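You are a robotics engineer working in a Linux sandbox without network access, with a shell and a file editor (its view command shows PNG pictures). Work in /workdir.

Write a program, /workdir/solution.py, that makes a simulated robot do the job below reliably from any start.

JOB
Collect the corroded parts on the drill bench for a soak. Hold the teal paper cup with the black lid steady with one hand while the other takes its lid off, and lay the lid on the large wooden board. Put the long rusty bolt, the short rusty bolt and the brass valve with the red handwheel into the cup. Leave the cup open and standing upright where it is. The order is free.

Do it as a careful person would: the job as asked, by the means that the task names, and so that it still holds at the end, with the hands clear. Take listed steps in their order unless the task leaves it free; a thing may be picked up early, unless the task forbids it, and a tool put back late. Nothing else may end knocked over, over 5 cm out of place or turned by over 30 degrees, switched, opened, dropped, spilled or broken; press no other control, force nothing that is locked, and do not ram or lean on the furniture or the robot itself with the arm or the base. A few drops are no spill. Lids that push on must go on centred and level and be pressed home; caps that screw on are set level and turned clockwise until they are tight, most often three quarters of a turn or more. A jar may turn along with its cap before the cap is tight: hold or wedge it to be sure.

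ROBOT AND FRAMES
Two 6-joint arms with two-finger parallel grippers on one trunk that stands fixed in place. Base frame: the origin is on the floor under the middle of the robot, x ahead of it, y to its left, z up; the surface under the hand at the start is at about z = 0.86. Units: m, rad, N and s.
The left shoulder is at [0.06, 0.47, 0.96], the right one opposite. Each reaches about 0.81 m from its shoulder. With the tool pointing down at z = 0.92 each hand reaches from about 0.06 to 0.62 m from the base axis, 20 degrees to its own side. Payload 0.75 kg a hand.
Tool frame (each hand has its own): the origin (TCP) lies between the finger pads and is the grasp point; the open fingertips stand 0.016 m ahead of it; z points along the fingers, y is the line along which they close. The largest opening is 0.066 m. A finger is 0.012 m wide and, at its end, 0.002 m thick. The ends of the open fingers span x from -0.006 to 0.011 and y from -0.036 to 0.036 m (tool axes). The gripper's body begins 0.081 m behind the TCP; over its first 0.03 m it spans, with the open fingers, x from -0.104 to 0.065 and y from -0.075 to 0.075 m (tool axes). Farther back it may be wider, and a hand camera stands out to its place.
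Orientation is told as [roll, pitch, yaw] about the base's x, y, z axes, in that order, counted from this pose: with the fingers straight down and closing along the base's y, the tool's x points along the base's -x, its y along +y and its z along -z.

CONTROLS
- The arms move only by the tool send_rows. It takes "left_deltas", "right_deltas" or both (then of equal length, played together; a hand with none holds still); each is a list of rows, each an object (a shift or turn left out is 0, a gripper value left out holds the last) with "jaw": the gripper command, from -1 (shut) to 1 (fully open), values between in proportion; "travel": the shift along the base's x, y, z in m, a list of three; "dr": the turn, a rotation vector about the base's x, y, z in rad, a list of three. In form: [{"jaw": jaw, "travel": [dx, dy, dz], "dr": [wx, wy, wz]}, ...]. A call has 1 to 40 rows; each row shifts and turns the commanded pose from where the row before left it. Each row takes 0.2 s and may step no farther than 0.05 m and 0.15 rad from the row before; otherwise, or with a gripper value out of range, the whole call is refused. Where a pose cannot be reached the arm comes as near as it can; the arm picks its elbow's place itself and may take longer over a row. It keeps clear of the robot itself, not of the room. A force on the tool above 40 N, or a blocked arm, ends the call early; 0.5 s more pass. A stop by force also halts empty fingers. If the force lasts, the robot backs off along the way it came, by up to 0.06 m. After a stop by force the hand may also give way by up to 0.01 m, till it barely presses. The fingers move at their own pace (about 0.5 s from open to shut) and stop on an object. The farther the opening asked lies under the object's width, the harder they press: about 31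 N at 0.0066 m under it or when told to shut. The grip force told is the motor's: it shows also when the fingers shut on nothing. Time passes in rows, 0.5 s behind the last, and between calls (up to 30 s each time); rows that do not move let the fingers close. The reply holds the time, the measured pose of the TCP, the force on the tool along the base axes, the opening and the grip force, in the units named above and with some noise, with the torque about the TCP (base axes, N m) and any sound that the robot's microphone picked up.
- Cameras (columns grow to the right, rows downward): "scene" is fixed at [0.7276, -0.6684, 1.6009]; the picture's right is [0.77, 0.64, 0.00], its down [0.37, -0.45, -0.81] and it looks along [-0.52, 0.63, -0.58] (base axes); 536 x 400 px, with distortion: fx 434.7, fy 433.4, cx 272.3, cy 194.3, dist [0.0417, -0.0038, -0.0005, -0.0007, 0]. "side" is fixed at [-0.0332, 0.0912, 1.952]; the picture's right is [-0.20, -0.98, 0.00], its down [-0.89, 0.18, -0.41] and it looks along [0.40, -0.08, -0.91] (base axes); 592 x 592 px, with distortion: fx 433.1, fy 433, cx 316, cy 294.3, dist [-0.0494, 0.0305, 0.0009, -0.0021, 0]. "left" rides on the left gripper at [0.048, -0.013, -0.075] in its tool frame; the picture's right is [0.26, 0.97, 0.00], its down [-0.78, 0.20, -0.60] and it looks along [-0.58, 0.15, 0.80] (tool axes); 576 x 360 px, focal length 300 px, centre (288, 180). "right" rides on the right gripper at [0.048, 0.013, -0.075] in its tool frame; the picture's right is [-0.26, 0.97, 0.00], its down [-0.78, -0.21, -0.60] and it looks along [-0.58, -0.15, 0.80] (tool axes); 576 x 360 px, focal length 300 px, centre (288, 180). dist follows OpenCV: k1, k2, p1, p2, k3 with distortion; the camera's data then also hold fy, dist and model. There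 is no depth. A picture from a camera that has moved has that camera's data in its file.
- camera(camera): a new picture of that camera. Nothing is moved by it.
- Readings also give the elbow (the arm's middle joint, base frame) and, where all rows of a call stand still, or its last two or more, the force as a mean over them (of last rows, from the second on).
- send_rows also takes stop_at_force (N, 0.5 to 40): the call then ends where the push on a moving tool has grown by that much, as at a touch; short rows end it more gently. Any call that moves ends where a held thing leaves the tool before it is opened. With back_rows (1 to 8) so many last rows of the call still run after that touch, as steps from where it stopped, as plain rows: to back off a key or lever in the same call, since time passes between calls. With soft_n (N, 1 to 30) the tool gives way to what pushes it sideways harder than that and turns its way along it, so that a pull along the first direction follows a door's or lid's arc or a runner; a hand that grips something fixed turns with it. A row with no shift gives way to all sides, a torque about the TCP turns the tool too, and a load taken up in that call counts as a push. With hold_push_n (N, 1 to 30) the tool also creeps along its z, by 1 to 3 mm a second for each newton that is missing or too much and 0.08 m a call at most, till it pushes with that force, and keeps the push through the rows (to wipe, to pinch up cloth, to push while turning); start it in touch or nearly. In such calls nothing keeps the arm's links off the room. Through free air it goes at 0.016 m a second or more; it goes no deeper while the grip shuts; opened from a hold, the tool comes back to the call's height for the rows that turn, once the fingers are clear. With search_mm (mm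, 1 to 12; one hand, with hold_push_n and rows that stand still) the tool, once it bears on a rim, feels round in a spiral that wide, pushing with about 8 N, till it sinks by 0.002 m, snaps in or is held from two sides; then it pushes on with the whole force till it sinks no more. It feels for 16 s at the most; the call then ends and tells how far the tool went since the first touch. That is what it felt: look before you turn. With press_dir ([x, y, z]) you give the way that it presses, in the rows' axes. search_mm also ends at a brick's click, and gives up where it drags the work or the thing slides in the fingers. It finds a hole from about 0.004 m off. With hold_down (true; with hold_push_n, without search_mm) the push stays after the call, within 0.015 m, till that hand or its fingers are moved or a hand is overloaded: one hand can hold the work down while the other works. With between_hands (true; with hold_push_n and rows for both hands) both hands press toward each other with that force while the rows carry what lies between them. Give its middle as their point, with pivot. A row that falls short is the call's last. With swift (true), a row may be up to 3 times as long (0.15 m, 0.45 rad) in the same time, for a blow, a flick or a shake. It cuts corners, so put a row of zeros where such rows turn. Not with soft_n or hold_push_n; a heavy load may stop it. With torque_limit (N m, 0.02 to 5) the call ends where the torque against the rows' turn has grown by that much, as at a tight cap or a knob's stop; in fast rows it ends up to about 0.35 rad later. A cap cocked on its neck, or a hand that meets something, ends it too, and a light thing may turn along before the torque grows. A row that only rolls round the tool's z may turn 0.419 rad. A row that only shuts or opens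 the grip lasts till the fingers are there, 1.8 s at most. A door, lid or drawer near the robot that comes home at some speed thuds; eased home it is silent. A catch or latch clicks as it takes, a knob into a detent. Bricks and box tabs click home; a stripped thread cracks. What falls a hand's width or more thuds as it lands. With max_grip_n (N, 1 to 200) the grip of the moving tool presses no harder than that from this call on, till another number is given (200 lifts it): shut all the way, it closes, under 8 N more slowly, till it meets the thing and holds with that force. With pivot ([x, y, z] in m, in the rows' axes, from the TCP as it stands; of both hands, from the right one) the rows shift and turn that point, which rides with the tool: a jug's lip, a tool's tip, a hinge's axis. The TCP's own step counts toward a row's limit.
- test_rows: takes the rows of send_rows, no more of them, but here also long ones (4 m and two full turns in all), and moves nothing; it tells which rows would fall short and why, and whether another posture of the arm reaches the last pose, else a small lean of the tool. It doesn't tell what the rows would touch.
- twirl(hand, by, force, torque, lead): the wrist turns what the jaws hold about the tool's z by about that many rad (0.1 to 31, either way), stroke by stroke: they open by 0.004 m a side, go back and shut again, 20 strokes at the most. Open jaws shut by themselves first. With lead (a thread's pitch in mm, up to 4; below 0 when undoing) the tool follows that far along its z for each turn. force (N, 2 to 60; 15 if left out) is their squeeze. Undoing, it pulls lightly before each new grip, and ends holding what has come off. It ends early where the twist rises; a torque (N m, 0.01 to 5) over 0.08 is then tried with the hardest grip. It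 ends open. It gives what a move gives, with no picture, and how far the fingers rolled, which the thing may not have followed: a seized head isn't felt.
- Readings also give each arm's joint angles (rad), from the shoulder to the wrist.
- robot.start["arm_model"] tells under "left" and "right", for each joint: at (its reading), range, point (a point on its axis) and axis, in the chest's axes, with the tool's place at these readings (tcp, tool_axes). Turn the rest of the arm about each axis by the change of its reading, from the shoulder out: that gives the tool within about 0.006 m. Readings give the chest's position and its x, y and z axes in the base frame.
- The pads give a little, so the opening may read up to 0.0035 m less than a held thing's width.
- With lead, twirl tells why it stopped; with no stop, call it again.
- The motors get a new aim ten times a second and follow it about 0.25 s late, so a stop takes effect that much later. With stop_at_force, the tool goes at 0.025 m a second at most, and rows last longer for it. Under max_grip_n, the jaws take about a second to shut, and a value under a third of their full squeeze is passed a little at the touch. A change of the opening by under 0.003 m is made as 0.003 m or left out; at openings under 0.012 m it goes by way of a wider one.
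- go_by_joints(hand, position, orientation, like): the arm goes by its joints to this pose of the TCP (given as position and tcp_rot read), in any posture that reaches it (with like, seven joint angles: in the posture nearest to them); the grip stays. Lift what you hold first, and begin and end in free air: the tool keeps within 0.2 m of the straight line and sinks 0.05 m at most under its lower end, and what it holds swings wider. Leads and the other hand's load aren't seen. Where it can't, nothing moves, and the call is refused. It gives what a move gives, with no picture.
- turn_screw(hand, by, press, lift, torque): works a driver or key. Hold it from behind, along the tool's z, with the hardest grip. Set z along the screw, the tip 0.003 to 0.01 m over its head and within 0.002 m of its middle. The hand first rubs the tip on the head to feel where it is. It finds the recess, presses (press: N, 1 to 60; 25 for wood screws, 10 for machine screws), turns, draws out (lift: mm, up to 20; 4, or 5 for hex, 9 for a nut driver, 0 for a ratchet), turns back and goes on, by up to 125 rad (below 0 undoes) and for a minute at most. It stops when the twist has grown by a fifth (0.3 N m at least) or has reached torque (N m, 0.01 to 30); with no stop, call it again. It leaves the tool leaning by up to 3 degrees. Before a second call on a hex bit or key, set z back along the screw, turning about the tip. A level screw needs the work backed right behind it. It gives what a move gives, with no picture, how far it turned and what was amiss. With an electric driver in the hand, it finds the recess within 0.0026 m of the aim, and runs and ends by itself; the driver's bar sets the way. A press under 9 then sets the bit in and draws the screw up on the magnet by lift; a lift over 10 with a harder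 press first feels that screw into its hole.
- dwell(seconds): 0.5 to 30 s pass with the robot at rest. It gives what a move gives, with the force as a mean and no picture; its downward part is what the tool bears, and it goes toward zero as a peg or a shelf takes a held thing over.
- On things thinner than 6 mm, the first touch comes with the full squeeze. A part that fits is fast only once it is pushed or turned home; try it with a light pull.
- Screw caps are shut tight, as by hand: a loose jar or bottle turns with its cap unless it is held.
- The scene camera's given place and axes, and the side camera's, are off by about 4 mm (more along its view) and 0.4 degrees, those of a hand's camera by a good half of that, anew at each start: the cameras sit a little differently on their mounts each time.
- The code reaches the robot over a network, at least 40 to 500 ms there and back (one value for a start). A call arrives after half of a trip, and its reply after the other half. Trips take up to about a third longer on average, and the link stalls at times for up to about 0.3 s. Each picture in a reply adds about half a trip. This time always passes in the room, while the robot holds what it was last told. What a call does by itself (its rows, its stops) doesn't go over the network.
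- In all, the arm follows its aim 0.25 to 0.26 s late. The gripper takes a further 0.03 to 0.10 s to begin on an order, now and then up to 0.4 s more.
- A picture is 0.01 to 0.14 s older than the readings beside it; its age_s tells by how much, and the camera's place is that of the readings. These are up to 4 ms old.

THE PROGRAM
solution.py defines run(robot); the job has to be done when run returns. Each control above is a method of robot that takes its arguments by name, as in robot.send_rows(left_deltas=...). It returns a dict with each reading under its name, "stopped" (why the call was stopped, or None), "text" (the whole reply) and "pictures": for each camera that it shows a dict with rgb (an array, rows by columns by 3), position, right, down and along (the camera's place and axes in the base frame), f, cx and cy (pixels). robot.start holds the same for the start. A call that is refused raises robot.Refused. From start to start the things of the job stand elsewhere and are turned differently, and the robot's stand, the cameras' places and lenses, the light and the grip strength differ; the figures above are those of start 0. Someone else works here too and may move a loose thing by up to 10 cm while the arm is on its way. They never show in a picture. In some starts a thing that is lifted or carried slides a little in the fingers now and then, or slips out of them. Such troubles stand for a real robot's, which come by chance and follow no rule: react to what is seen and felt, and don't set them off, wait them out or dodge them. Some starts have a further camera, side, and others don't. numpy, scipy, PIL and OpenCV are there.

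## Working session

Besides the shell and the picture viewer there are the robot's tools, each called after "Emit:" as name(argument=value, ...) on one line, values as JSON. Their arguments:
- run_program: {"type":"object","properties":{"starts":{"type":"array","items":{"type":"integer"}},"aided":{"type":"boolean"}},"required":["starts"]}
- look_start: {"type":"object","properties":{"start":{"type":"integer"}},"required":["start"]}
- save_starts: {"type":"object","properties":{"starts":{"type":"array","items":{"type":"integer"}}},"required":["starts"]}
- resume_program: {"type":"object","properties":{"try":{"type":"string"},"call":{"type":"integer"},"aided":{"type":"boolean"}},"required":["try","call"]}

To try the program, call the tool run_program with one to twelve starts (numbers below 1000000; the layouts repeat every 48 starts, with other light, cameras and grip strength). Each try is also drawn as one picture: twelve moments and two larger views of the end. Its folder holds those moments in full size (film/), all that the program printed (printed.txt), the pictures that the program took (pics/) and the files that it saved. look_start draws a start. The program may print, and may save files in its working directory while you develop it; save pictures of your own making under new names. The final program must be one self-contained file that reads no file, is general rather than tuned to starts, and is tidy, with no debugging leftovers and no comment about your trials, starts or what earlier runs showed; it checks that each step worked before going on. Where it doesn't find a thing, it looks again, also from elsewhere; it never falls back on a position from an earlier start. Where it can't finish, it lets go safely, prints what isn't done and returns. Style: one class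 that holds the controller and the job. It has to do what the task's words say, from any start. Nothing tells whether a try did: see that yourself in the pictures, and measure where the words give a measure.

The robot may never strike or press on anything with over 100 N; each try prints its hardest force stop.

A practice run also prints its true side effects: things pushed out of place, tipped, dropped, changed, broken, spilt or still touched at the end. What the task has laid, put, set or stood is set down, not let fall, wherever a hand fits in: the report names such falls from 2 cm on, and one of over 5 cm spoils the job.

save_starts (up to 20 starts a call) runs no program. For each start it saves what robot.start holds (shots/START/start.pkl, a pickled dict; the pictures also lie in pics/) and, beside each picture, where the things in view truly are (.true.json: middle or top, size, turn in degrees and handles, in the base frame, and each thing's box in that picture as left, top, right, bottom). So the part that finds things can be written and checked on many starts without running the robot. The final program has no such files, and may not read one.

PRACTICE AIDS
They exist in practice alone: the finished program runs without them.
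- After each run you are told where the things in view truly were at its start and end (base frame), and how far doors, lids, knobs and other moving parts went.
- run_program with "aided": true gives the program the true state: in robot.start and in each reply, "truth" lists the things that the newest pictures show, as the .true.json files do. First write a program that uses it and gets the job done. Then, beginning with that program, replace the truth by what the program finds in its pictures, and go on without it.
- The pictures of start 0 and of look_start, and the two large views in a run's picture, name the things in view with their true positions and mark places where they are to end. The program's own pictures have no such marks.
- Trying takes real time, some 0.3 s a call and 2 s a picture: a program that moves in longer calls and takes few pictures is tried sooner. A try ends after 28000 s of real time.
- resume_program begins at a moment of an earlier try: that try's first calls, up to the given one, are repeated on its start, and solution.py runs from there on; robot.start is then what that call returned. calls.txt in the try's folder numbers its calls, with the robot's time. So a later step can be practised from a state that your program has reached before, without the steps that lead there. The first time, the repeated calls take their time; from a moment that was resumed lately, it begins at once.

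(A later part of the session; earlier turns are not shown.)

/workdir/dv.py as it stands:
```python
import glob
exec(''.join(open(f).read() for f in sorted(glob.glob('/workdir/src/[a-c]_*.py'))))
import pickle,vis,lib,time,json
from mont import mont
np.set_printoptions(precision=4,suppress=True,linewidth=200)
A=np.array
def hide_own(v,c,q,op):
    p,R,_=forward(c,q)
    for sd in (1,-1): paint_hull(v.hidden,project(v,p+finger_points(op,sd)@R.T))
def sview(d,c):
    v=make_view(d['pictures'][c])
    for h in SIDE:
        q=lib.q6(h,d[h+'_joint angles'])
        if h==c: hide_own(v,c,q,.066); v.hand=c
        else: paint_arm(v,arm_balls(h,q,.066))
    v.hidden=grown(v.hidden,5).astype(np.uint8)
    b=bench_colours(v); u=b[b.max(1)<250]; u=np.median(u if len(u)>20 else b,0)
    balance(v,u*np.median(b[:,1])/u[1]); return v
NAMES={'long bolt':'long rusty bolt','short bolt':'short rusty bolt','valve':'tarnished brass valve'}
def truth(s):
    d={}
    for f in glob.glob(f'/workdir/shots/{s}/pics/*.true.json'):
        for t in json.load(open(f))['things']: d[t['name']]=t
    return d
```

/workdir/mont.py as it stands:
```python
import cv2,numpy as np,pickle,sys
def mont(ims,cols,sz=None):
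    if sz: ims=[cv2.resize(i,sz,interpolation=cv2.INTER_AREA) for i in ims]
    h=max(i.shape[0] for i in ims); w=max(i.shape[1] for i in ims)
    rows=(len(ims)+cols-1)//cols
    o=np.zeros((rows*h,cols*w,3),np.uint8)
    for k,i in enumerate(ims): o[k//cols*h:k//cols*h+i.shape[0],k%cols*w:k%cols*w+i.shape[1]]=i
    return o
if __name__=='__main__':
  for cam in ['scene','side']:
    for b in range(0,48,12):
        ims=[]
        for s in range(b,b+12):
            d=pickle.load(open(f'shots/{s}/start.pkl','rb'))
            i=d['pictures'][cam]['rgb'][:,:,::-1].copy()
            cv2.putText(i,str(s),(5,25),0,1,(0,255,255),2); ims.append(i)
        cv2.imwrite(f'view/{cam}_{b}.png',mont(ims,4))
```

```bash
cd /workdir && ls && wc -l src/* devrun.py dv.py && cat src/a_geometry.py
```

```text
__pycache__
bundle.pkl
crop.py
devrun.py
dv.py
fing.py
fing2.py
fitcone.py
lib.py
lv.py
main.py
mont.py
pics
runs
shots
solution.py
src
start0
summ.py
t1.py
t10.py
t11.py
t12.py
t13.py
t14.py
t15.py
t2.py
t3.py
t4.py
t5.py
t6.py
t7.py
t8.py
t9.py
view
vis.py
  267 src/a_geometry.py
  224 src/b_vision.py
  125 src/c_things.py
  339 src/d_controller.py
  190 src/e_job.py
   41 devrun.py
   24 dv.py
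 1210 total
"""Takes the lid off the paper cup, lays it on the board and puts the corroded parts into the cup.

The left hand holds the cup and the right hand does the rest. Both arms are first calibrated by
looking at the cup; from then on every pose is a true pose in the base frame (m, rad, N).
"""
from itertools import product
from types import SimpleNamespace

import cv2
import numpy as np
from scipy.ndimage import map_coordinates
from scipy.optimize import least_squares
from scipy.spatial import cKDTree
from scipy.spatial.transform import Rotation

# ---------------------------------------------------------------------------------- the robot

UP = np.array([0.0, 0.0, 1.0])
SIDE = {"left": 1, "right": -1}
OTHER = {"left": "right", "right": "left"}
SHOULDER = {hand: np.array([0.06, 0.47 * side, 0.96]) for hand, side in SIDE.items()}
UPPER_ARM, FOREARM, HAND = np.array([0.05955, 0.0, 0.3]), 0.3, 0.1998
JOINT_LOW = np.array([-3.054, -1.815, 0.3, -3.054, -1.832, -3.054])
JOINT_HIGH = np.array([3.054, 1.221, 3.0, 3.054, 2.199, 3.054])
JOINT_SWEEP = np.array([0.6, 0.6, 0.45, 0.15, 0.2, 0.12])    # m that the hand moves for a rad
TOOL_DOWN = np.diag([-1.0, 1.0, -1.0])
WIDE, TIP = 0.066, 0.016                # the full opening; the fingertips' lead on the TCP

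# The right hand's camera in the tool frame (columns: right, down, along); the left is its mirror.
CAMERA_PLACE = np.array([0.0476, 0.0127, -0.0747])
CAMERA_AXES = np.array([[-0.256, -0.7758, -0.5767], [0.9667, -0.2054, -0.1528], [0.0, -0.5966, 0.8025]])
# Four edges of the open fingers in that camera: both ends (column, row, tool y) and the outer side.
FINGER_EDGES = (((175.3, 143.0, -0.0385), (116.9, 174.3, -0.044), 1),
                ((196.9, 175.2, -0.0345), (179.8, 259.6, -0.0355), -1),
                ((405.5, 88.4, 0.0385), (490.5, 94.6, 0.044), -1),
                ((395.1, 135.8, 0.0345), (442.2, 224.3, 0.0355), 1))
# Sections of a finger (z, x from, x to, thickness) and the outline of the gripper's body.
FINGER = ((TIP, -0.006, 0.006, 0.003), (-0.002, -0.009, 0.01, 0.007),
          (-0.02, -0.0125, 0.0145, 0.012), (-0.05, -0.02, 0.023, 0.022))
GRIPPER = np.array([(x, y, z) for z, xs, ys in (
    (-0.081, (-0.025, 0.03), (-0.072, -0.036, 0.0, 0.036, 0.072)),
    (-0.125, (-0.025, 0.03), (-0.072, 0.072)),
    (-0.078, (0.063,), (-0.02, 0.0, 0.02)),
    (-0.105, (-0.104, -0.06), (-0.022, 0.0, 0.022)),
    (-0.14, (-0.12, -0.06, 0.05), (-0.025, 0.025))) for x in xs for y in ys])

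# The estimate: for each arm its joint offsets and its camera's shift and turn; then the cup.
ARM_STATE = {"left": slice(0, 12), "right": slice(12, 24)}
CUP_STATE = slice(24, 29)
ARM_DOUBT = [0.02, 0.008, 0.005, 0.06, 0.04, 0.06, 0.0015, 0.0015, 0.003, 0.004, 0.004, 0.004]

# --------------------------------------------------------------------------------- the things

TABLE = 0.86
BENCH_COLOUR = (212, 184, 151)
CELL = 0.004                            # the step of the bench's map
MAP = np.stack(np.broadcast_arrays(np.arange(0.2, 0.88, CELL)[:, None], np.arange(-0.7, 1.0, CELL), TABLE), -1)
# A cup's pose is the middle of the teal wall's foot and the lean of its axis: x, y, z, ax, ay.
CUP_FOOT, CUP_RADIUS, CUP_FLARE, CUP_WALL = TABLE + 0.0025, 0.0305, 0.0838, 0.155
CUP_RIM, LID_RADIUS, LID_HEIGHT = 0.1595, 0.046, 0.018
LID_DIP, LID_LEAD = 0.21, 0.047         # the fingers' dip under the lid; its middle's lead on the TCP
DOT_ROWS = np.array([0.0168, 0.0371, 0.1059, 0.1262, 0.1465])
DOT_STEP = np.pi / 6                    # every second row is staggered by half of this
# Each part as balls about the middle of its axis; how far from that it is gripped; the opening to
# take it with; the openings at which it is held; the rolls about its axis at which it can rest.
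PARTS = {
    "long bolt": SimpleNamespace(grip=0.032, wide=0.034, held=(0.006, 0.024), rolls=[0], balls=np.array(
        [(x, 0, 0, 0.006) for x in np.linspace(-0.049, 0.043, 16)] + [(0.047, 0, 0.001, 0.0095)])),
    "short bolt": SimpleNamespace(grip=0.017, wide=0.034, held=(0.006, 0.024), rolls=[0], balls=np.array(
        [(x, 0, 0, 0.006) for x in np.linspace(-0.034, 0.028, 11)] + [(0.032, 0, 0.001, 0.0095)])),
    "valve": SimpleNamespace(grip=0.026, wide=0.052, held=(0.018, 0.046), rolls=[0, 1.44, np.pi], balls=np.array(
        [(x, 0, 0, r) for x, r in ((-0.022, 0.0155), (-0.008, 0.013), (0.008, 0.013), (0.022, 0.0155))]
        + [(0, 0, 0.017, 0.011)] + [(0.0175 * np.cos(a), 0.0175 * np.sin(a), 0.038, 0.003)
                                    for a in np.arange(16) * np.pi / 8]))}
BOARD_TOP = TABLE + 0.03
# The drill press as boxes about its spindle: base, table, vise screw, chuck, head, feed lever.
DRILL = np.array([[-0.12, -0.095, TABLE, 0.2, 0.095, 0.897], [-0.088, -0.088, 1.0, 0.2, 0.088, 1.09],
                  [-0.148, -0.032, 1.038, -0.08, 0.032, 1.102], [-0.03, -0.03, 1.09, 0.2, 0.03, 1.3],
                  [-0.08, -0.08, 1.27, 0.3, 0.08, 1.6], [-0.092, -0.12, 1.19, 0.15, -0.08, 1.44]])
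# The wall, the robot's mast and the bases of its arms.
ROOM = np.array([[0.86, -2, 0, 2, 2, 3], [-1, -0.12, 0, 0.0, 0.12, 3],
                 [-0.04, 0.37, 0, 0.14, 0.57, 1.0], [-0.04, -0.57, 0, 0.14, -0.37, 1.0]])


# ------------------------------------------------------------------------------------ geometry

def norm(vector):
    return np.linalg.norm(vector, axis=-1)


def unit(vector):
    return vector / (norm(vector)[..., None] + 1e-12)


def turn(rotation_vector):
    return cv2.Rodrigues(np.array(rotation_vector, float))[0]


def turn_between(first, second):
    return Rotation.from_matrix(second @ first.T).as_rotvec()


def about_z(angle):
    c, s = np.cos(angle), np.sin(angle)
    return np.array([[c, -s, 0], [s, c, 0], [0, 0, 1]])


def about_y(angle):
    c, s = np.cos(angle), np.sin(angle)
    return np.array([[c, 0, s], [0, 1, 0], [-s, 0, c]])


def level(heading):
    """The level unit vector(s) of a heading."""
    return np.stack([np.cos(heading), np.sin(heading), np.zeros_like(heading)], -1)


def heading_of(vector):
    return np.arctan2(vector[1], vector[0])


def tool_axes(heading, dip, roll=0.0):
    """Fingers along the heading, dipping; at roll 0 they close level and the camera is below."""
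    return about_z(heading) @ about_y(dip + np.pi / 2) @ about_z(roll)


def slope(function, at, step=1e-5):
    """The Jacobian of a function, by differences."""
    value = function(at)
    return np.stack([(function(at + step * e) - value) / step for e in np.eye(len(at))], -1)


def forward(hand, q):
    """The TCP, the tool's axes and the elbow at the joint angles q."""
    base = about_z(q[0])
    elbow = SHOULDER[hand] + base @ about_y(q[1]) @ UPPER_ARM
    forearm = base @ about_y(q[1] + q[2])
    axes = forearm @ about_z(q[3]) @ about_y(q[4]) @ about_z(q[5])
    return elbow + FOREARM * forearm[:, 2] + HAND * axes[:, 2], axes, elbow


def inverse(hand, place, axes):
    """The joint angles of a pose, for each of the wrist's two postures that is within range."""
    wrist = place - HAND * axes[:, 2] - SHOULDER[hand]
    upper, crook = norm(UPPER_ARM), np.arctan2(UPPER_ARM[0], UPPER_ARM[2])
    cosine = (wrist @ wrist - upper ** 2 - FOREARM ** 2) / (2 * upper * FOREARM)
    if abs(cosine) > 1:
        return []
    bend = np.arccos(cosine)
    lean = (np.arctan2(norm(wrist[:2]), wrist[2]) - crook
            - np.arctan2(FOREARM * np.sin(bend), upper + FOREARM * cosine))
    arm = [heading_of(wrist), lean, bend + crook]
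    m = (about_z(arm[0]) @ about_y(arm[1] + arm[2])).T @ axes
    both = [np.array(arm + [np.arctan2(s * m[1, 2], s * m[0, 2]), s * np.arccos(np.clip(m[2, 2], -1, 1)),
                            np.arctan2(s * m[2, 1], -s * m[2, 0])]) for s in (1, -1)]
    return [q for q in both if np.all((q > JOINT_LOW + 0.1) & (q < JOINT_HIGH - 0.1))]


def straight(hand, q, place, axes, step=0.02):
    """The joint path along a straight line from q to a pose, or None if the arm can't follow it."""
    start, start_axes, _ = forward(hand, q)
    twist = turn_between(start_axes, axes)
    count = int(max(norm(place - start) / step, norm(twist) / (5 * step))) + 1
    path = []
    for share in np.arange(1, count + 1) / count:
        near = [p for p in inverse(hand, start + share * (place - start), turn(share * twist) @ start_axes)
                if np.abs(p - q).max() < 0.4 and abs(p[4]) > 0.12]
        if not near:
            return None
        q = near[0]
        path.append(q)
    return path


def joint_signs(hand):
    return np.array([-SIDE[hand], 1, 1, -SIDE[hand], 1, -SIDE[hand]])


def joint_play(hand, q):
    """By how much each motor's aim must lead the joint to move it down, and to move it up."""
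    place, axes, _ = forward(hand, q)
    reach = norm((place - HAND * axes[:, 2] - SHOULDER[hand])[:2])
    return (np.array([-0.002, -0.095 * reach, -0.011, -0.003, -0.002, -0.003]),
            np.array([0.002, -0.012 * reach, 0.002, 0.003, 0.002, 0.003]))


def finger_points(opening, side):
    return np.array([(x, side * (opening / 2 + y), z) for z, *xs, thick in FINGER for x in xs for y in (0, thick)])


def camera_mount(hand):
    mirror = np.diag([1, -SIDE[hand], 1])
    return mirror @ CAMERA_PLACE, mirror @ CAMERA_AXES @ np.diag([-SIDE[hand], 1, 1])


def camera_pose(hand, read_q, errors):
    """Where a hand's camera truly is, given the joint readings and that arm's estimated errors."""
    place, axes, _ = forward(hand, read_q + errors[:6])
    seat, seat_axes = camera_mount(hand)
    return place + axes @ (seat + seat_axes @ errors[6:9]), axes @ seat_axes @ turn(errors[9:])


def arm_balls(hand, q, opening, load=None):
    """The arm as balls (x, y, z, radius), with those of a load that are given in the tool frame."""
    place, axes, elbow = forward(hand, q)
    tool = np.vstack([finger_points(opening, 1), finger_points(opening, -1), GRIPPER])
    tool = np.c_[tool, np.zeros(len(tool))]
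    if load is not None:
        tool = np.vstack([tool, load])
    wrist = place - HAND * axes[:, 2]
    links = np.vstack([np.linspace(elbow, wrist, 7), np.linspace(SHOULDER[hand], elbow, 5)[2:-1],
                       wrist + np.outer([0.045, 0.09], axes[:, 2])])
    return np.vstack([np.c_[place + tool[:, :3] @ axes.T, tool[:, 3]], np.c_[links, np.full(len(links), 0.04)]])


def gap_to_boxes(balls, boxes):
    """The least gap between balls and upright boxes (low corner, high corner)."""
    if not len(boxes):
        return np.inf
    out = np.maximum(boxes[:, :3] - balls[:, None, :3], balls[:, None, :3] - boxes[:, 3:])
    return ((norm(np.maximum(out, 0)) + np.minimum(out.max(-1), 0)).min(1) - balls[:, 3]).min()


def gap_to_balls(balls, others):
    if not len(others):
        return np.inf
    return (norm(balls[:, None, :3] - others[:, :3]) - balls[:, None, 3] - others[:, 3]).min()


def cup_axes(cup):
    axis = unit(np.array([cup[3], cup[4], 1.0]))
    first = unit(np.cross([0, 1, 0], axis))
    return np.c_[first, np.cross(axis, first), axis]


def on_cup(cup, angle, height, radius=None):
    """Points of the cup's wall, or at another radius about its axis."""
    radius = CUP_RADIUS + CUP_FLARE * height if radius is None else radius
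    local = np.stack(np.broadcast_arrays(radius * np.cos(angle), radius * np.sin(angle), height), -1)
    return cup[:3] + local @ cup_axes(cup).T


def gap_to_cup(balls, cup, height):
    local = (balls[:, :3] - cup[:3]) @ cup_axes(cup)
    aside = norm(local[:, :2]) - np.minimum(CUP_RADIUS + 0.1 * local[:, 2], LID_RADIUS)
    above = local[:, 2] - height
    inside = np.minimum(np.maximum(aside, above), 0)
    return (np.hypot(np.maximum(aside, 0), np.maximum(above, 0)) + inside - balls[:, 3]).min()




def part_pose(part):
    """The origin and axes of a part that rests on its support, rolled about its length."""
    balls, axes = PARTS[part.name].balls, about_z(part.heading) @ turn([part.roll, 0, 0])
    return np.r_[part.place, part.support - (balls[:, :3] @ axes[2] - balls[:, 3]).min()], axes


def part_balls(part):
    (origin, axes), balls = part_pose(part), PARTS[part.name].balls
    return np.c_[origin + balls[:, :3] @ axes.T, balls[:, 3]]


def in_tool(balls, place, axes):
    return np.c_[(balls[:, :3] - place) @ axes, balls[:, 3]]
```

```bash
cd /workdir && cat src/b_vision.py src/c_things.py
```

```text
# ------------------------------------------------------------------------------------ pictures

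def make_view(picture):
    left, _, right = np.linalg.svd(np.array([picture["right"], picture["down"], picture["along"]], float).T)
    rgb = np.asarray(picture["rgb"], np.float32)
    lens = [[picture["f"], 0, picture["cx"] - 0.5], [0, picture.get("fy", picture["f"]), picture["cy"] - 0.5], [0, 0, 1]]
    return SimpleNamespace(rgb=rgb, place=np.array(picture["position"], float), axes=left @ right,
                           lens=np.array(lens, float), dist=np.array(picture.get("dist", np.zeros(5)), float),
                           hidden=np.zeros(rgb.shape[:2], np.uint8), hand=None, read_q=None)


def project(view, points):
    local = (points - view.place) @ view.axes
    x, y = np.moveaxis(local[..., :2] / np.maximum(local[..., 2:], 1e-3), -1, 0)
    k1, k2, p1, p2, k3 = view.dist
    r = np.minimum(x * x + y * y, 2.0)
    gain = 1 + r * (k1 + r * (k2 + r * k3))
    bent = np.stack([x * gain + 2 * p1 * x * y + p2 * (r + 2 * x * x),
                     y * gain + 2 * p2 * x * y + p1 * (r + 2 * y * y)], -1)
    return np.clip(bent * np.diag(view.lens)[:2] + view.lens[:2, 2], -5000, 5000)


def rays(view, pixels):
    flat = cv2.undistortPoints(np.array(pixels, float).reshape(-1, 1, 2), view.lens, view.dist)[:, 0]
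    return unit(np.c_[flat, np.ones(len(flat))] @ view.axes.T)


def at_height(view, pixels, height):
    """Where the rays of these pixels meet a level plane."""
    along = rays(view, pixels)
    return view.place + along * (height - view.place[2]) / along[:, 2:]


def sample(image, pixels, outside=0.0):
    return map_coordinates(image, [pixels[..., 1], pixels[..., 0]], order=1, cval=outside, output=np.float32)


def paint_hull(mask, pixels):
    cv2.fillConvexPoly(mask, cv2.convexHull(np.round(pixels).astype(np.int32).reshape(-1, 2)), 1)
    return mask


def paint_arm(view, balls):
    """Marks what an arm hides in a view."""
    balls = balls[(balls[:, :3] - view.place) @ view.axes[:, 2] > 0.03]
    sizes = (balls[:, 3] + 0.018) * view.lens[0, 0] / ((balls[:, :3] - view.place) @ view.axes[:, 2])
    for middle, size in zip(project(view, balls[:, :3]), sizes):
        cv2.circle(view.hidden, (int(middle[0]), int(middle[1])), int(size), 1, -1)


def grown(mask, pixels):
    return cv2.dilate(mask.astype(np.uint8), np.ones((2 * pixels + 1,) * 2, np.uint8)) > 0


def finger_edge_shifts(view):
    """How far each end of the four finger edges lies from its nominal place (px; nan if unclear)."""
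    brightness = view.rgb.max(2)[:, ::-SIDE[view.hand]] + 25
    along, across = np.linspace(0, 1, 30), np.arange(-22, 22.1, 0.25)
    shifts = np.full((len(FINGER_EDGES), 2), np.nan)
    for i, (first, last, side) in enumerate(FINGER_EDGES):
        line = np.linspace(first[:2], last[:2], len(along))
        outward = side * unit(line[-1] - line[0]) @ [[0, 1], [-1, 0]]
        profile = sample(brightness, line[:, None] + across[:, None] * outward, 255)
        rise = profile[:, 8:] / profile[:, :-8]
        clear = rise.max(1) > 1.65
        if clear.sum() < 20:
            continue
        near = np.abs(np.arange(len(across) - 1) - rise.argmax(1)[:, None] - 4) < 12
        weight = np.maximum(np.diff(profile), 0) ** 2 * near + 1e-9
        found = weight @ (across[:-1] + 0.125) / weight.sum(1)
        fit = np.polyfit(along[clear], found[clear], 1)
        if np.std((found - np.polyval(fit, along))[clear]) < 0.4:
            shifts[i] = np.polyval(fit, [0, 1])
    return shifts.ravel()


def finger_edge_slopes(hand, focal=300.0):
    """How those shifts follow the camera's shift and turn on its mount."""
    rows = []
    for first, last, side in FINGER_EDGES:
        outward = side * unit(np.subtract(last, first)[:2]) @ [[0, 1], [-1, 0]]
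        for column, row, y in (first, last):
            ray = np.array([(column - 287.5) / focal, (row - 179.5) / focal, 1])
            depth = (y - CAMERA_PLACE[1]) / (CAMERA_AXES @ ray)[1]
            mirror = [-SIDE[hand], 1, 1]
            by_shift = -focal / depth * np.append(outward, -outward @ ray[:2]) * mirror
            rows.append(np.r_[by_shift, np.cross(ray * depth * mirror, by_shift)])
    return np.array(rows)


def bench_colours(view):
    """The colours of the well lit parts of the bench top in a view."""
    pixels = project(view, MAP[27:150:3, 25:350:3].reshape(-1, 3))
    colours = np.stack([sample(channel, pixels) for channel in cv2.split(view.rgb)], -1)
    colours = colours[(sample(view.hidden, pixels, 1) < 0.5) & (colours[:, 0] > 1.02 * colours[:, 2] + 5)]
    return colours[colours[:, 1] > 0.65 * np.percentile(colours[:, 1], 85)] if len(colours) else colours


def balance(view, bench):
    """Adds masks of colours to a view; they go by log ratios to the bench's colour."""
    red, light, blue = cv2.split(np.log(cv2.GaussianBlur(view.rgb, (0, 0), 0.7) / np.float32(bench) + 0.02))
    red, blue = red - light, blue - light
    warmth, hue = red - blue, red + blue
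    view.light, view.red, view.blue = light, red, blue
    view.teal = (red < -0.26) & (blue < -0.5 * red + 0.03) & (blue > -0.2)
    view.bench = (warmth < 0.15) & (light > -0.7) & ((warmth > -0.17) | (light > -0.1)) & ~view.teal
    view.wood = (warmth > 0.17) & (hue < 0.2) & ~view.teal
    view.grey = (warmth < 0.05) & ~view.bench & ~view.teal
    view.rust = (warmth > 0.12) & (light < -0.45) & (hue > 0.03) & (red < 0.5)
    view.brass = (warmth > 0.1) & (light < -0.35) & (hue < 0.03) & ~view.teal
    view.wheel = (red > 0.45) & (hue > 0.4)


def cup_guesses(view):
    """Upright cups that would explain the teal patches on the bench, the largest first."""
    _, _, stats, middles = cv2.connectedComponentsWithStats(view.teal.astype(np.uint8))
    guesses = []
    for i in 1 + np.argsort(-stats[1:, 4]):
        x, y, z = at_height(view, middles[i], CUP_FOOT + 0.07)[0]
        area = stats[i, 4] * (norm([x, y, z] - view.place) / view.lens[0, 0]) ** 2
        if 0.15 < x < 0.8 and abs(y) < 0.7 and 0.0006 < area < 0.03 and stats[i, 4] > 60:
            guesses.append(np.array([x, y, CUP_FOOT, 0, 0]))
    return guesses[:3]


def cup_outline(view, cup, count=40):
    """The teal wall's outline in a view: its pixels and their outward normals."""
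    eye = (view.place - cup[:3]) @ cup_axes(cup)
    facing = heading_of(eye)
    half = np.arccos(min((CUP_RADIUS + CUP_FLARE * eye[2]) / norm(eye[:2]), 0.999))
    share, ones = (np.arange(count) + 0.5) / count, np.ones(count)
    angle = facing + half * np.r_[-ones, 0.9 * (2 * share - 1), ones, 0.85 * (1 - 2 * share)]
    height = CUP_WALL * np.r_[0.94 * share[::-1], 0 * ones, 0.94 * share, ones]
    pixels = project(view, on_cup(cup, angle, height))
    along = np.gradient(pixels.reshape(4, count, 2), axis=1).reshape(-1, 2)
    return pixels, unit(along) @ [[0, 1], [-1, 0]]


def teal_border(view, near):
    """The border of the teal patches in a region, as far as nothing in front of them cuts it."""
    _, labels = cv2.connectedComponents(view.teal.astype(np.uint8))
    counts = np.bincount(labels[near & view.teal], minlength=2)
    if counts.max() < 40:
        return np.zeros((0, 2))
    patch = np.isin(labels, np.flatnonzero(counts > 0.08 * counts.max())).astype(np.uint8)
    border = np.vstack(cv2.findContours(patch, cv2.RETR_EXTERNAL, cv2.CHAIN_APPROX_NONE)[0])[:, 0]
    unsure = np.pad(view.hidden[3:-3, 3:-3], 3, constant_values=1) > 0
    dented = ~grown(paint_hull(np.zeros_like(patch), border) == 0, 2)
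    green, mask = view.rgb[..., 1], patch.astype(np.float32)
    outer = cv2.blur(green * (1 - mask), (5, 5)) / (cv2.blur(1 - mask, (5, 5)) + 1e-6)
    inner = cv2.blur(green * mask, (7, 7)) / (cv2.blur(mask, (7, 7)) + 1e-6)
    border = border[~(unsure | dented & (outer > 0.85 * inner))[border[:, 1], border[:, 0]]]
    return border[::1 + len(border) // 300].astype(float)


def fit_cup_outline(view, guess, doubt):
    """The cup whose outline fits the teal border, and the share of the border that it explains."""
    near = grown(paint_hull(np.zeros_like(view.hidden), cup_outline(view, guess)[0]), 15)
    border = teal_border(view, near)
    if len(border) < 30:
        return None, 0.0
    cup, stiffness = guess, np.diag(1 / np.square(doubt))
    for scale in np.geomspace(30, 0.8, 18):
        pixels, normals = cup_outline(view, cup)
        nearest = cKDTree(pixels).query(border)[1]
        miss = ((border - pixels[nearest]) * normals[nearest]).sum(1)
        jacobian = slope(lambda c: (cup_outline(view, c)[0] * normals).sum(1), cup)[nearest]
        weighted = jacobian.T * 0.1 / (scale + miss ** 2 / scale) ** 2
        cup = cup + np.linalg.solve(weighted @ jacobian + stiffness, weighted @ miss - stiffness @ (cup - guess))
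    return cup, np.mean(np.abs(miss) < 1.5)


def white_dots(view):
    """The middles of the whole, elliptic white dots on teal ground."""
    teal = view.teal
    count, labels, stats, _ = cv2.connectedComponentsWithStats((~teal).astype(np.uint8), connectivity=4)
    dots = []
    for i in range(1, count):
        x, y, width, height, area = stats[i]
        if not 12 <= area <= 1500 or min(x, y, teal.shape[1] - x - width, teal.shape[0] - y - height) < 4:
            continue
        window = np.s_[y - 3:y + height + 3, x - 3:x + width + 3]
        blob, red = labels[window] == i, view.rgb[window][..., 0]
        dark, bright = np.median(red[grown(blob, 3) & teal[window]]), np.percentile(red[blob], 80)
        if bright < 1.3 * dark + 5:
            continue
        m = cv2.moments(np.clip(2 * (red - dark) / (bright - dark) - 0.5, 0, 1) * grown(blob, 1))
        if m["m00"] > 5 and m["m00"] ** 2 > 0.9 * 4 * np.pi * np.sqrt(max(m["mu20"] * m["mu02"] - m["mu11"] ** 2, 0)):
            dots.append((x - 3 + m["m10"] / m["m00"], y - 3 + m["m01"] / m["m00"]))
    return np.array(dots).reshape(-1, 2)


def fit_cup_dots(view, cup):
    """The cup's pose and its covariance from the printed dots, starting from a near pose."""
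    dots = white_dots(view)
    if len(dots) < 6:
        return None
    for _ in range(2):
        eye, along = (view.place - cup[:3]) @ cup_axes(cup), rays(view, dots) @ cup_axes(cup)
        radius = CUP_RADIUS + CUP_FLARE * eye[2]
        a = norm(along[:, :2]) ** 2 - (CUP_FLARE * along[:, 2]) ** 2
        b = along[:, :2] @ eye[:2] - CUP_FLARE * along[:, 2] * radius
        c = eye[:2] @ eye[:2] - radius ** 2
        hits = eye + along * ((-b - np.sqrt(np.maximum(b * b - a * c, 0))) / a)[:, None]
        row = np.abs(hits[:, 2:] - DOT_ROWS).argmin(1)
        angle, stagger = heading_of(hits.T), row % 2 * DOT_STEP / 2
        sure = np.abs(hits[:, 2] - DOT_ROWS[row]) < 0.005
        phase = np.angle(np.exp(12j * (angle - stagger))[sure].sum()) / 12
        printed = stagger + np.round((angle - stagger - phase) / DOT_STEP) * DOT_STEP
        sure &= np.abs(angle - printed - phase) < 0.08
        if sure.sum() < 6:
            return None

        def misses(x, start=cup):
            pixels = project(view, on_cup(x[:5], printed[sure] + x[5], DOT_ROWS[row[sure]]))
            return np.r_[(pixels - dots[sure]).ravel(), (x[:5] - start) * [10, 10, 10, 3, 3]]

        fit = least_squares(misses, np.r_[cup, phase], x_scale=[1e-3] * 3 + [1e-2] * 3, loss="cauchy", f_scale=0.4)
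        cup = fit.x[:5]
    if np.sum(norm(fit.fun[:-5].reshape(-1, 2)) < 0.8) < max(6, 0.6 * sure.sum()):
        return None
    return cup, 0.09 * np.linalg.inv(fit.jac.T @ fit.jac + 1e-6 * np.eye(6))[:5, :5]


def on_map(view, mask, height):
    """A view's mask as it falls on the bench's map at a height; hidden cells are left out."""
    pixels = project(view, MAP + (height - TABLE) * UP).astype(np.float32)
    steep = view.place[2] - height > 0.4 * norm(MAP[..., :2] - view.place[:2])
    return steep & (cv2.remap((mask & (view.hidden == 0)).astype(np.uint8), pixels, None, cv2.INTER_NEAREST) > 0)


def wood_evidence(view):
    """For each cell of the map: 1 if the view shows a piece of wood on it, -1 if bare bench, else 0."""
    wood = on_map(view, view.wood, TABLE + 0.003) & on_map(view, view.wood, BOARD_TOP)
    return 1.0 * wood - (on_map(view, view.bench, TABLE) | on_map(view, view.bench, BOARD_TOP))


def distances(mask):
    """How far each cell of the map lies inside a mask (m)."""
    return CELL * cv2.distanceTransform(np.pad(mask, 1, "edge").astype(np.uint8), cv2.DIST_L2, 5)[1:-1, 1:-1]


def map_value(field, points):
    cells = np.clip(np.round((points[..., :2] - MAP[0, 0, :2]) / CELL).astype(int), 0, np.array(field.shape) - 1)
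    return field[cells[..., 0], cells[..., 1]]


def find_drill(views):
    """The place of the drill's spindle, from the dark front of its base and the bare bench about it."""
    bare = np.any([on_map(view, view.bench, z) for view in views for z in (TABLE, BOARD_TOP)], axis=0)
    dark = np.any([on_map(view, view.grey, BOARD_TOP) for view in views], axis=0) & ~bare
    (near, right), (_, left) = np.round(DRILL[0].reshape(2, 3)[:, :2] / CELL).astype(int)
    base = np.pad(np.ones((-near + 12, left - right - 2), np.float32), ((6, 0), (6, 6)))
    inside, outside, filled = (cv2.filter2D(image.astype(np.float32), -1, kernel / kernel.sum(),
                                            anchor=(left + 5, 5 - near), borderType=cv2.BORDER_CONSTANT)
                               for image, kernel in ((bare, base), (bare, 1 - base), (dark, base)))
    score = np.where((MAP[..., 0] > 0.45) & (MAP[..., 0] < 0.68), 0.3 * filled + outside - 5 * inside, -1)
    best = np.unravel_index(score.argmax(), score.shape)
    return MAP[best][:2] if score[best] > 0.4 and filled[best] > 0.3 else None


def cover(view, balls, pixels):
    """How much of each pixel the balls cover."""
    radii = balls[:, 3] * view.lens[0, 0] / np.maximum((balls[:, :3] - view.place) @ view.axes[:, 2], 0.02)
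    offsets = pixels[:, None] - project(view, balls[:, :3])
    return np.clip(radii + 0.5 - np.sqrt(np.einsum("ijk,ijk->ij", offsets, offsets)), 0, 1)


def fit_part(view, guesses, colours):
    """Moves the best of the guessed parts till its outline covers the most of its colours."""
    middle = np.r_[guesses[0].place, guesses[0].support + 0.015]
    scale = view.lens[0, 0] / ((middle - view.place) @ view.axes[:, 2])
    steps = np.arange(-0.11 * scale, 0.11 * scale, max(1, round(0.0015 * scale)))
    pixels = np.round(project(view, middle) + np.stack(np.meshgrid(steps, steps), -1).reshape(-1, 2))
    reach = np.vstack([part_balls(guess) for guess in guesses]) + [0, 0, 0, 0.018]
    pixels = pixels[cover(view, reach[::1 + len(reach) // 60], pixels).max(1) > 0]
    free = view.hidden == 0
    match = np.stack([sample(colour & free, pixels) for colour in colours], -1)
    other = sample((view.bench | view.wood) & free, pixels) * (1 - match.max(1))
    wheel = PARTS[guesses[0].name].balls[:, 2] > 0.03

    def rate(part):
        covered = cover(view, part_balls(part), pixels)
        rim = covered[:, wheel].max(1, initial=0)
        body = covered[:, ~wheel].max(1) * (1 - rim)
        part.area = (body + rim).sum() + 1e-6
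        part.found = body @ match.max(1) + rim @ match[:, -1]
        part.missed = body @ other + rim @ (1 - match[:, -1])
        part.beside = (1 - body - rim) @ match.max(1)
        part.score = part.found - part.missed
        return part

    def refine(part):
        for step in (0.006, 0.003, 0.0015, 0.0007):
            for _ in range(6):
                along = step * level(part.heading)[:2]
                moves = [(sign * way, sign * angle) for sign in (1, -1)
                         for way, angle in ((along, 0), (along[::-1] * [-1, 1], 0), (0 * along, step / 0.03))]
                best = max((rate(SimpleNamespace(**{**vars(part), "place": part.place + way,
                                                    "heading": part.heading + angle})) for way, angle in moves),
                           key=lambda moved: moved.score)
                if best.score <= part.score:
                    break
                part = best
        return part

    part = max(map(refine, sorted(map(rate, guesses), key=lambda part: -part.score)[:3]), key=lambda part: part.score)
    ring = cover(view, part_balls(part) + [0, 0, 0, 0.01], pixels).max(1) - cover(view, part_balls(part), pixels).max(1)
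    part.clear = ring @ other / (ring.sum() + 1e-6)
    part.scale = scale
    return part


def patches(view, mask, least, most):
    """The pixels of each patch of a mask that lies on the bench and is of about this area (m2)."""
    count, labels = cv2.connectedComponents(grown(mask & (view.hidden == 0), 1).astype(np.uint8))
    for i in np.flatnonzero(np.bincount(labels[mask], minlength=count) > 8):
        pixels = np.argwhere((labels == i) & mask)[:, ::-1]
        middle = at_height(view, pixels.mean(0), TABLE + 0.02)[0]
        area = len(pixels) * ((middle - view.place) @ view.axes[:, 2] / view.lens[0, 0]) ** 2
        steep = view.place[2] - TABLE > 0.45 * norm(middle - view.place) and (middle - view.place) @ view.axes[:, 2] > 0
        if i and steep and least < area < most and 0.22 < middle[0] < 0.8 and abs(middle[1]) < 0.68:
            yield pixels


def find_parts(view, support=TABLE):
    """The bolts and valves that a view shows; for a bolt that is partly hidden, both that it may be."""
    def guess(name, place, heading, roll=0.0):
        return SimpleNamespace(name=name, place=place[:2], heading=heading, roll=roll, support=support)

    found = []
    for pixels in patches(view, view.rust & ~grown(view.wheel, 2), 0.0003, 0.003):
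        points = at_height(view, pixels, support + 0.008)
        along = np.linalg.svd(points - points.mean(0), full_matrices=False)[2][0]
        first, last = np.percentile((points - points.mean(0)) @ along, [1, 99])
        fits = [fit_part(view, [guess(name, points.mean(0) + along * (end - sign * half), heading_of(along) + flip)
                                for end, sign in ((first, -1), (last, 1)) for flip in (0, np.pi)], [view.rust])
                for name, half in (("long bolt", 0.054), ("short bolt", 0.039))]
        found += [fit for fit in fits if fit.score > 0.9 * max(other.score for other in fits)]
    for pixels in patches(view, view.wheel, 0.0001, 0.002):
        guesses = []
        for heading, roll in product(np.arange(12) * np.pi / 6, PARTS["valve"].rolls):
            origin, axes = part_pose(guess("valve", np.zeros(2), heading, roll))
            hub = origin + 0.038 * axes[:, 2]
            guesses.append(guess("valve", at_height(view, pixels.mean(0), hub[2])[0] - hub, heading, roll))
        found.append(fit_part(view, guesses, [view.brass, view.wheel]))
    return found
```

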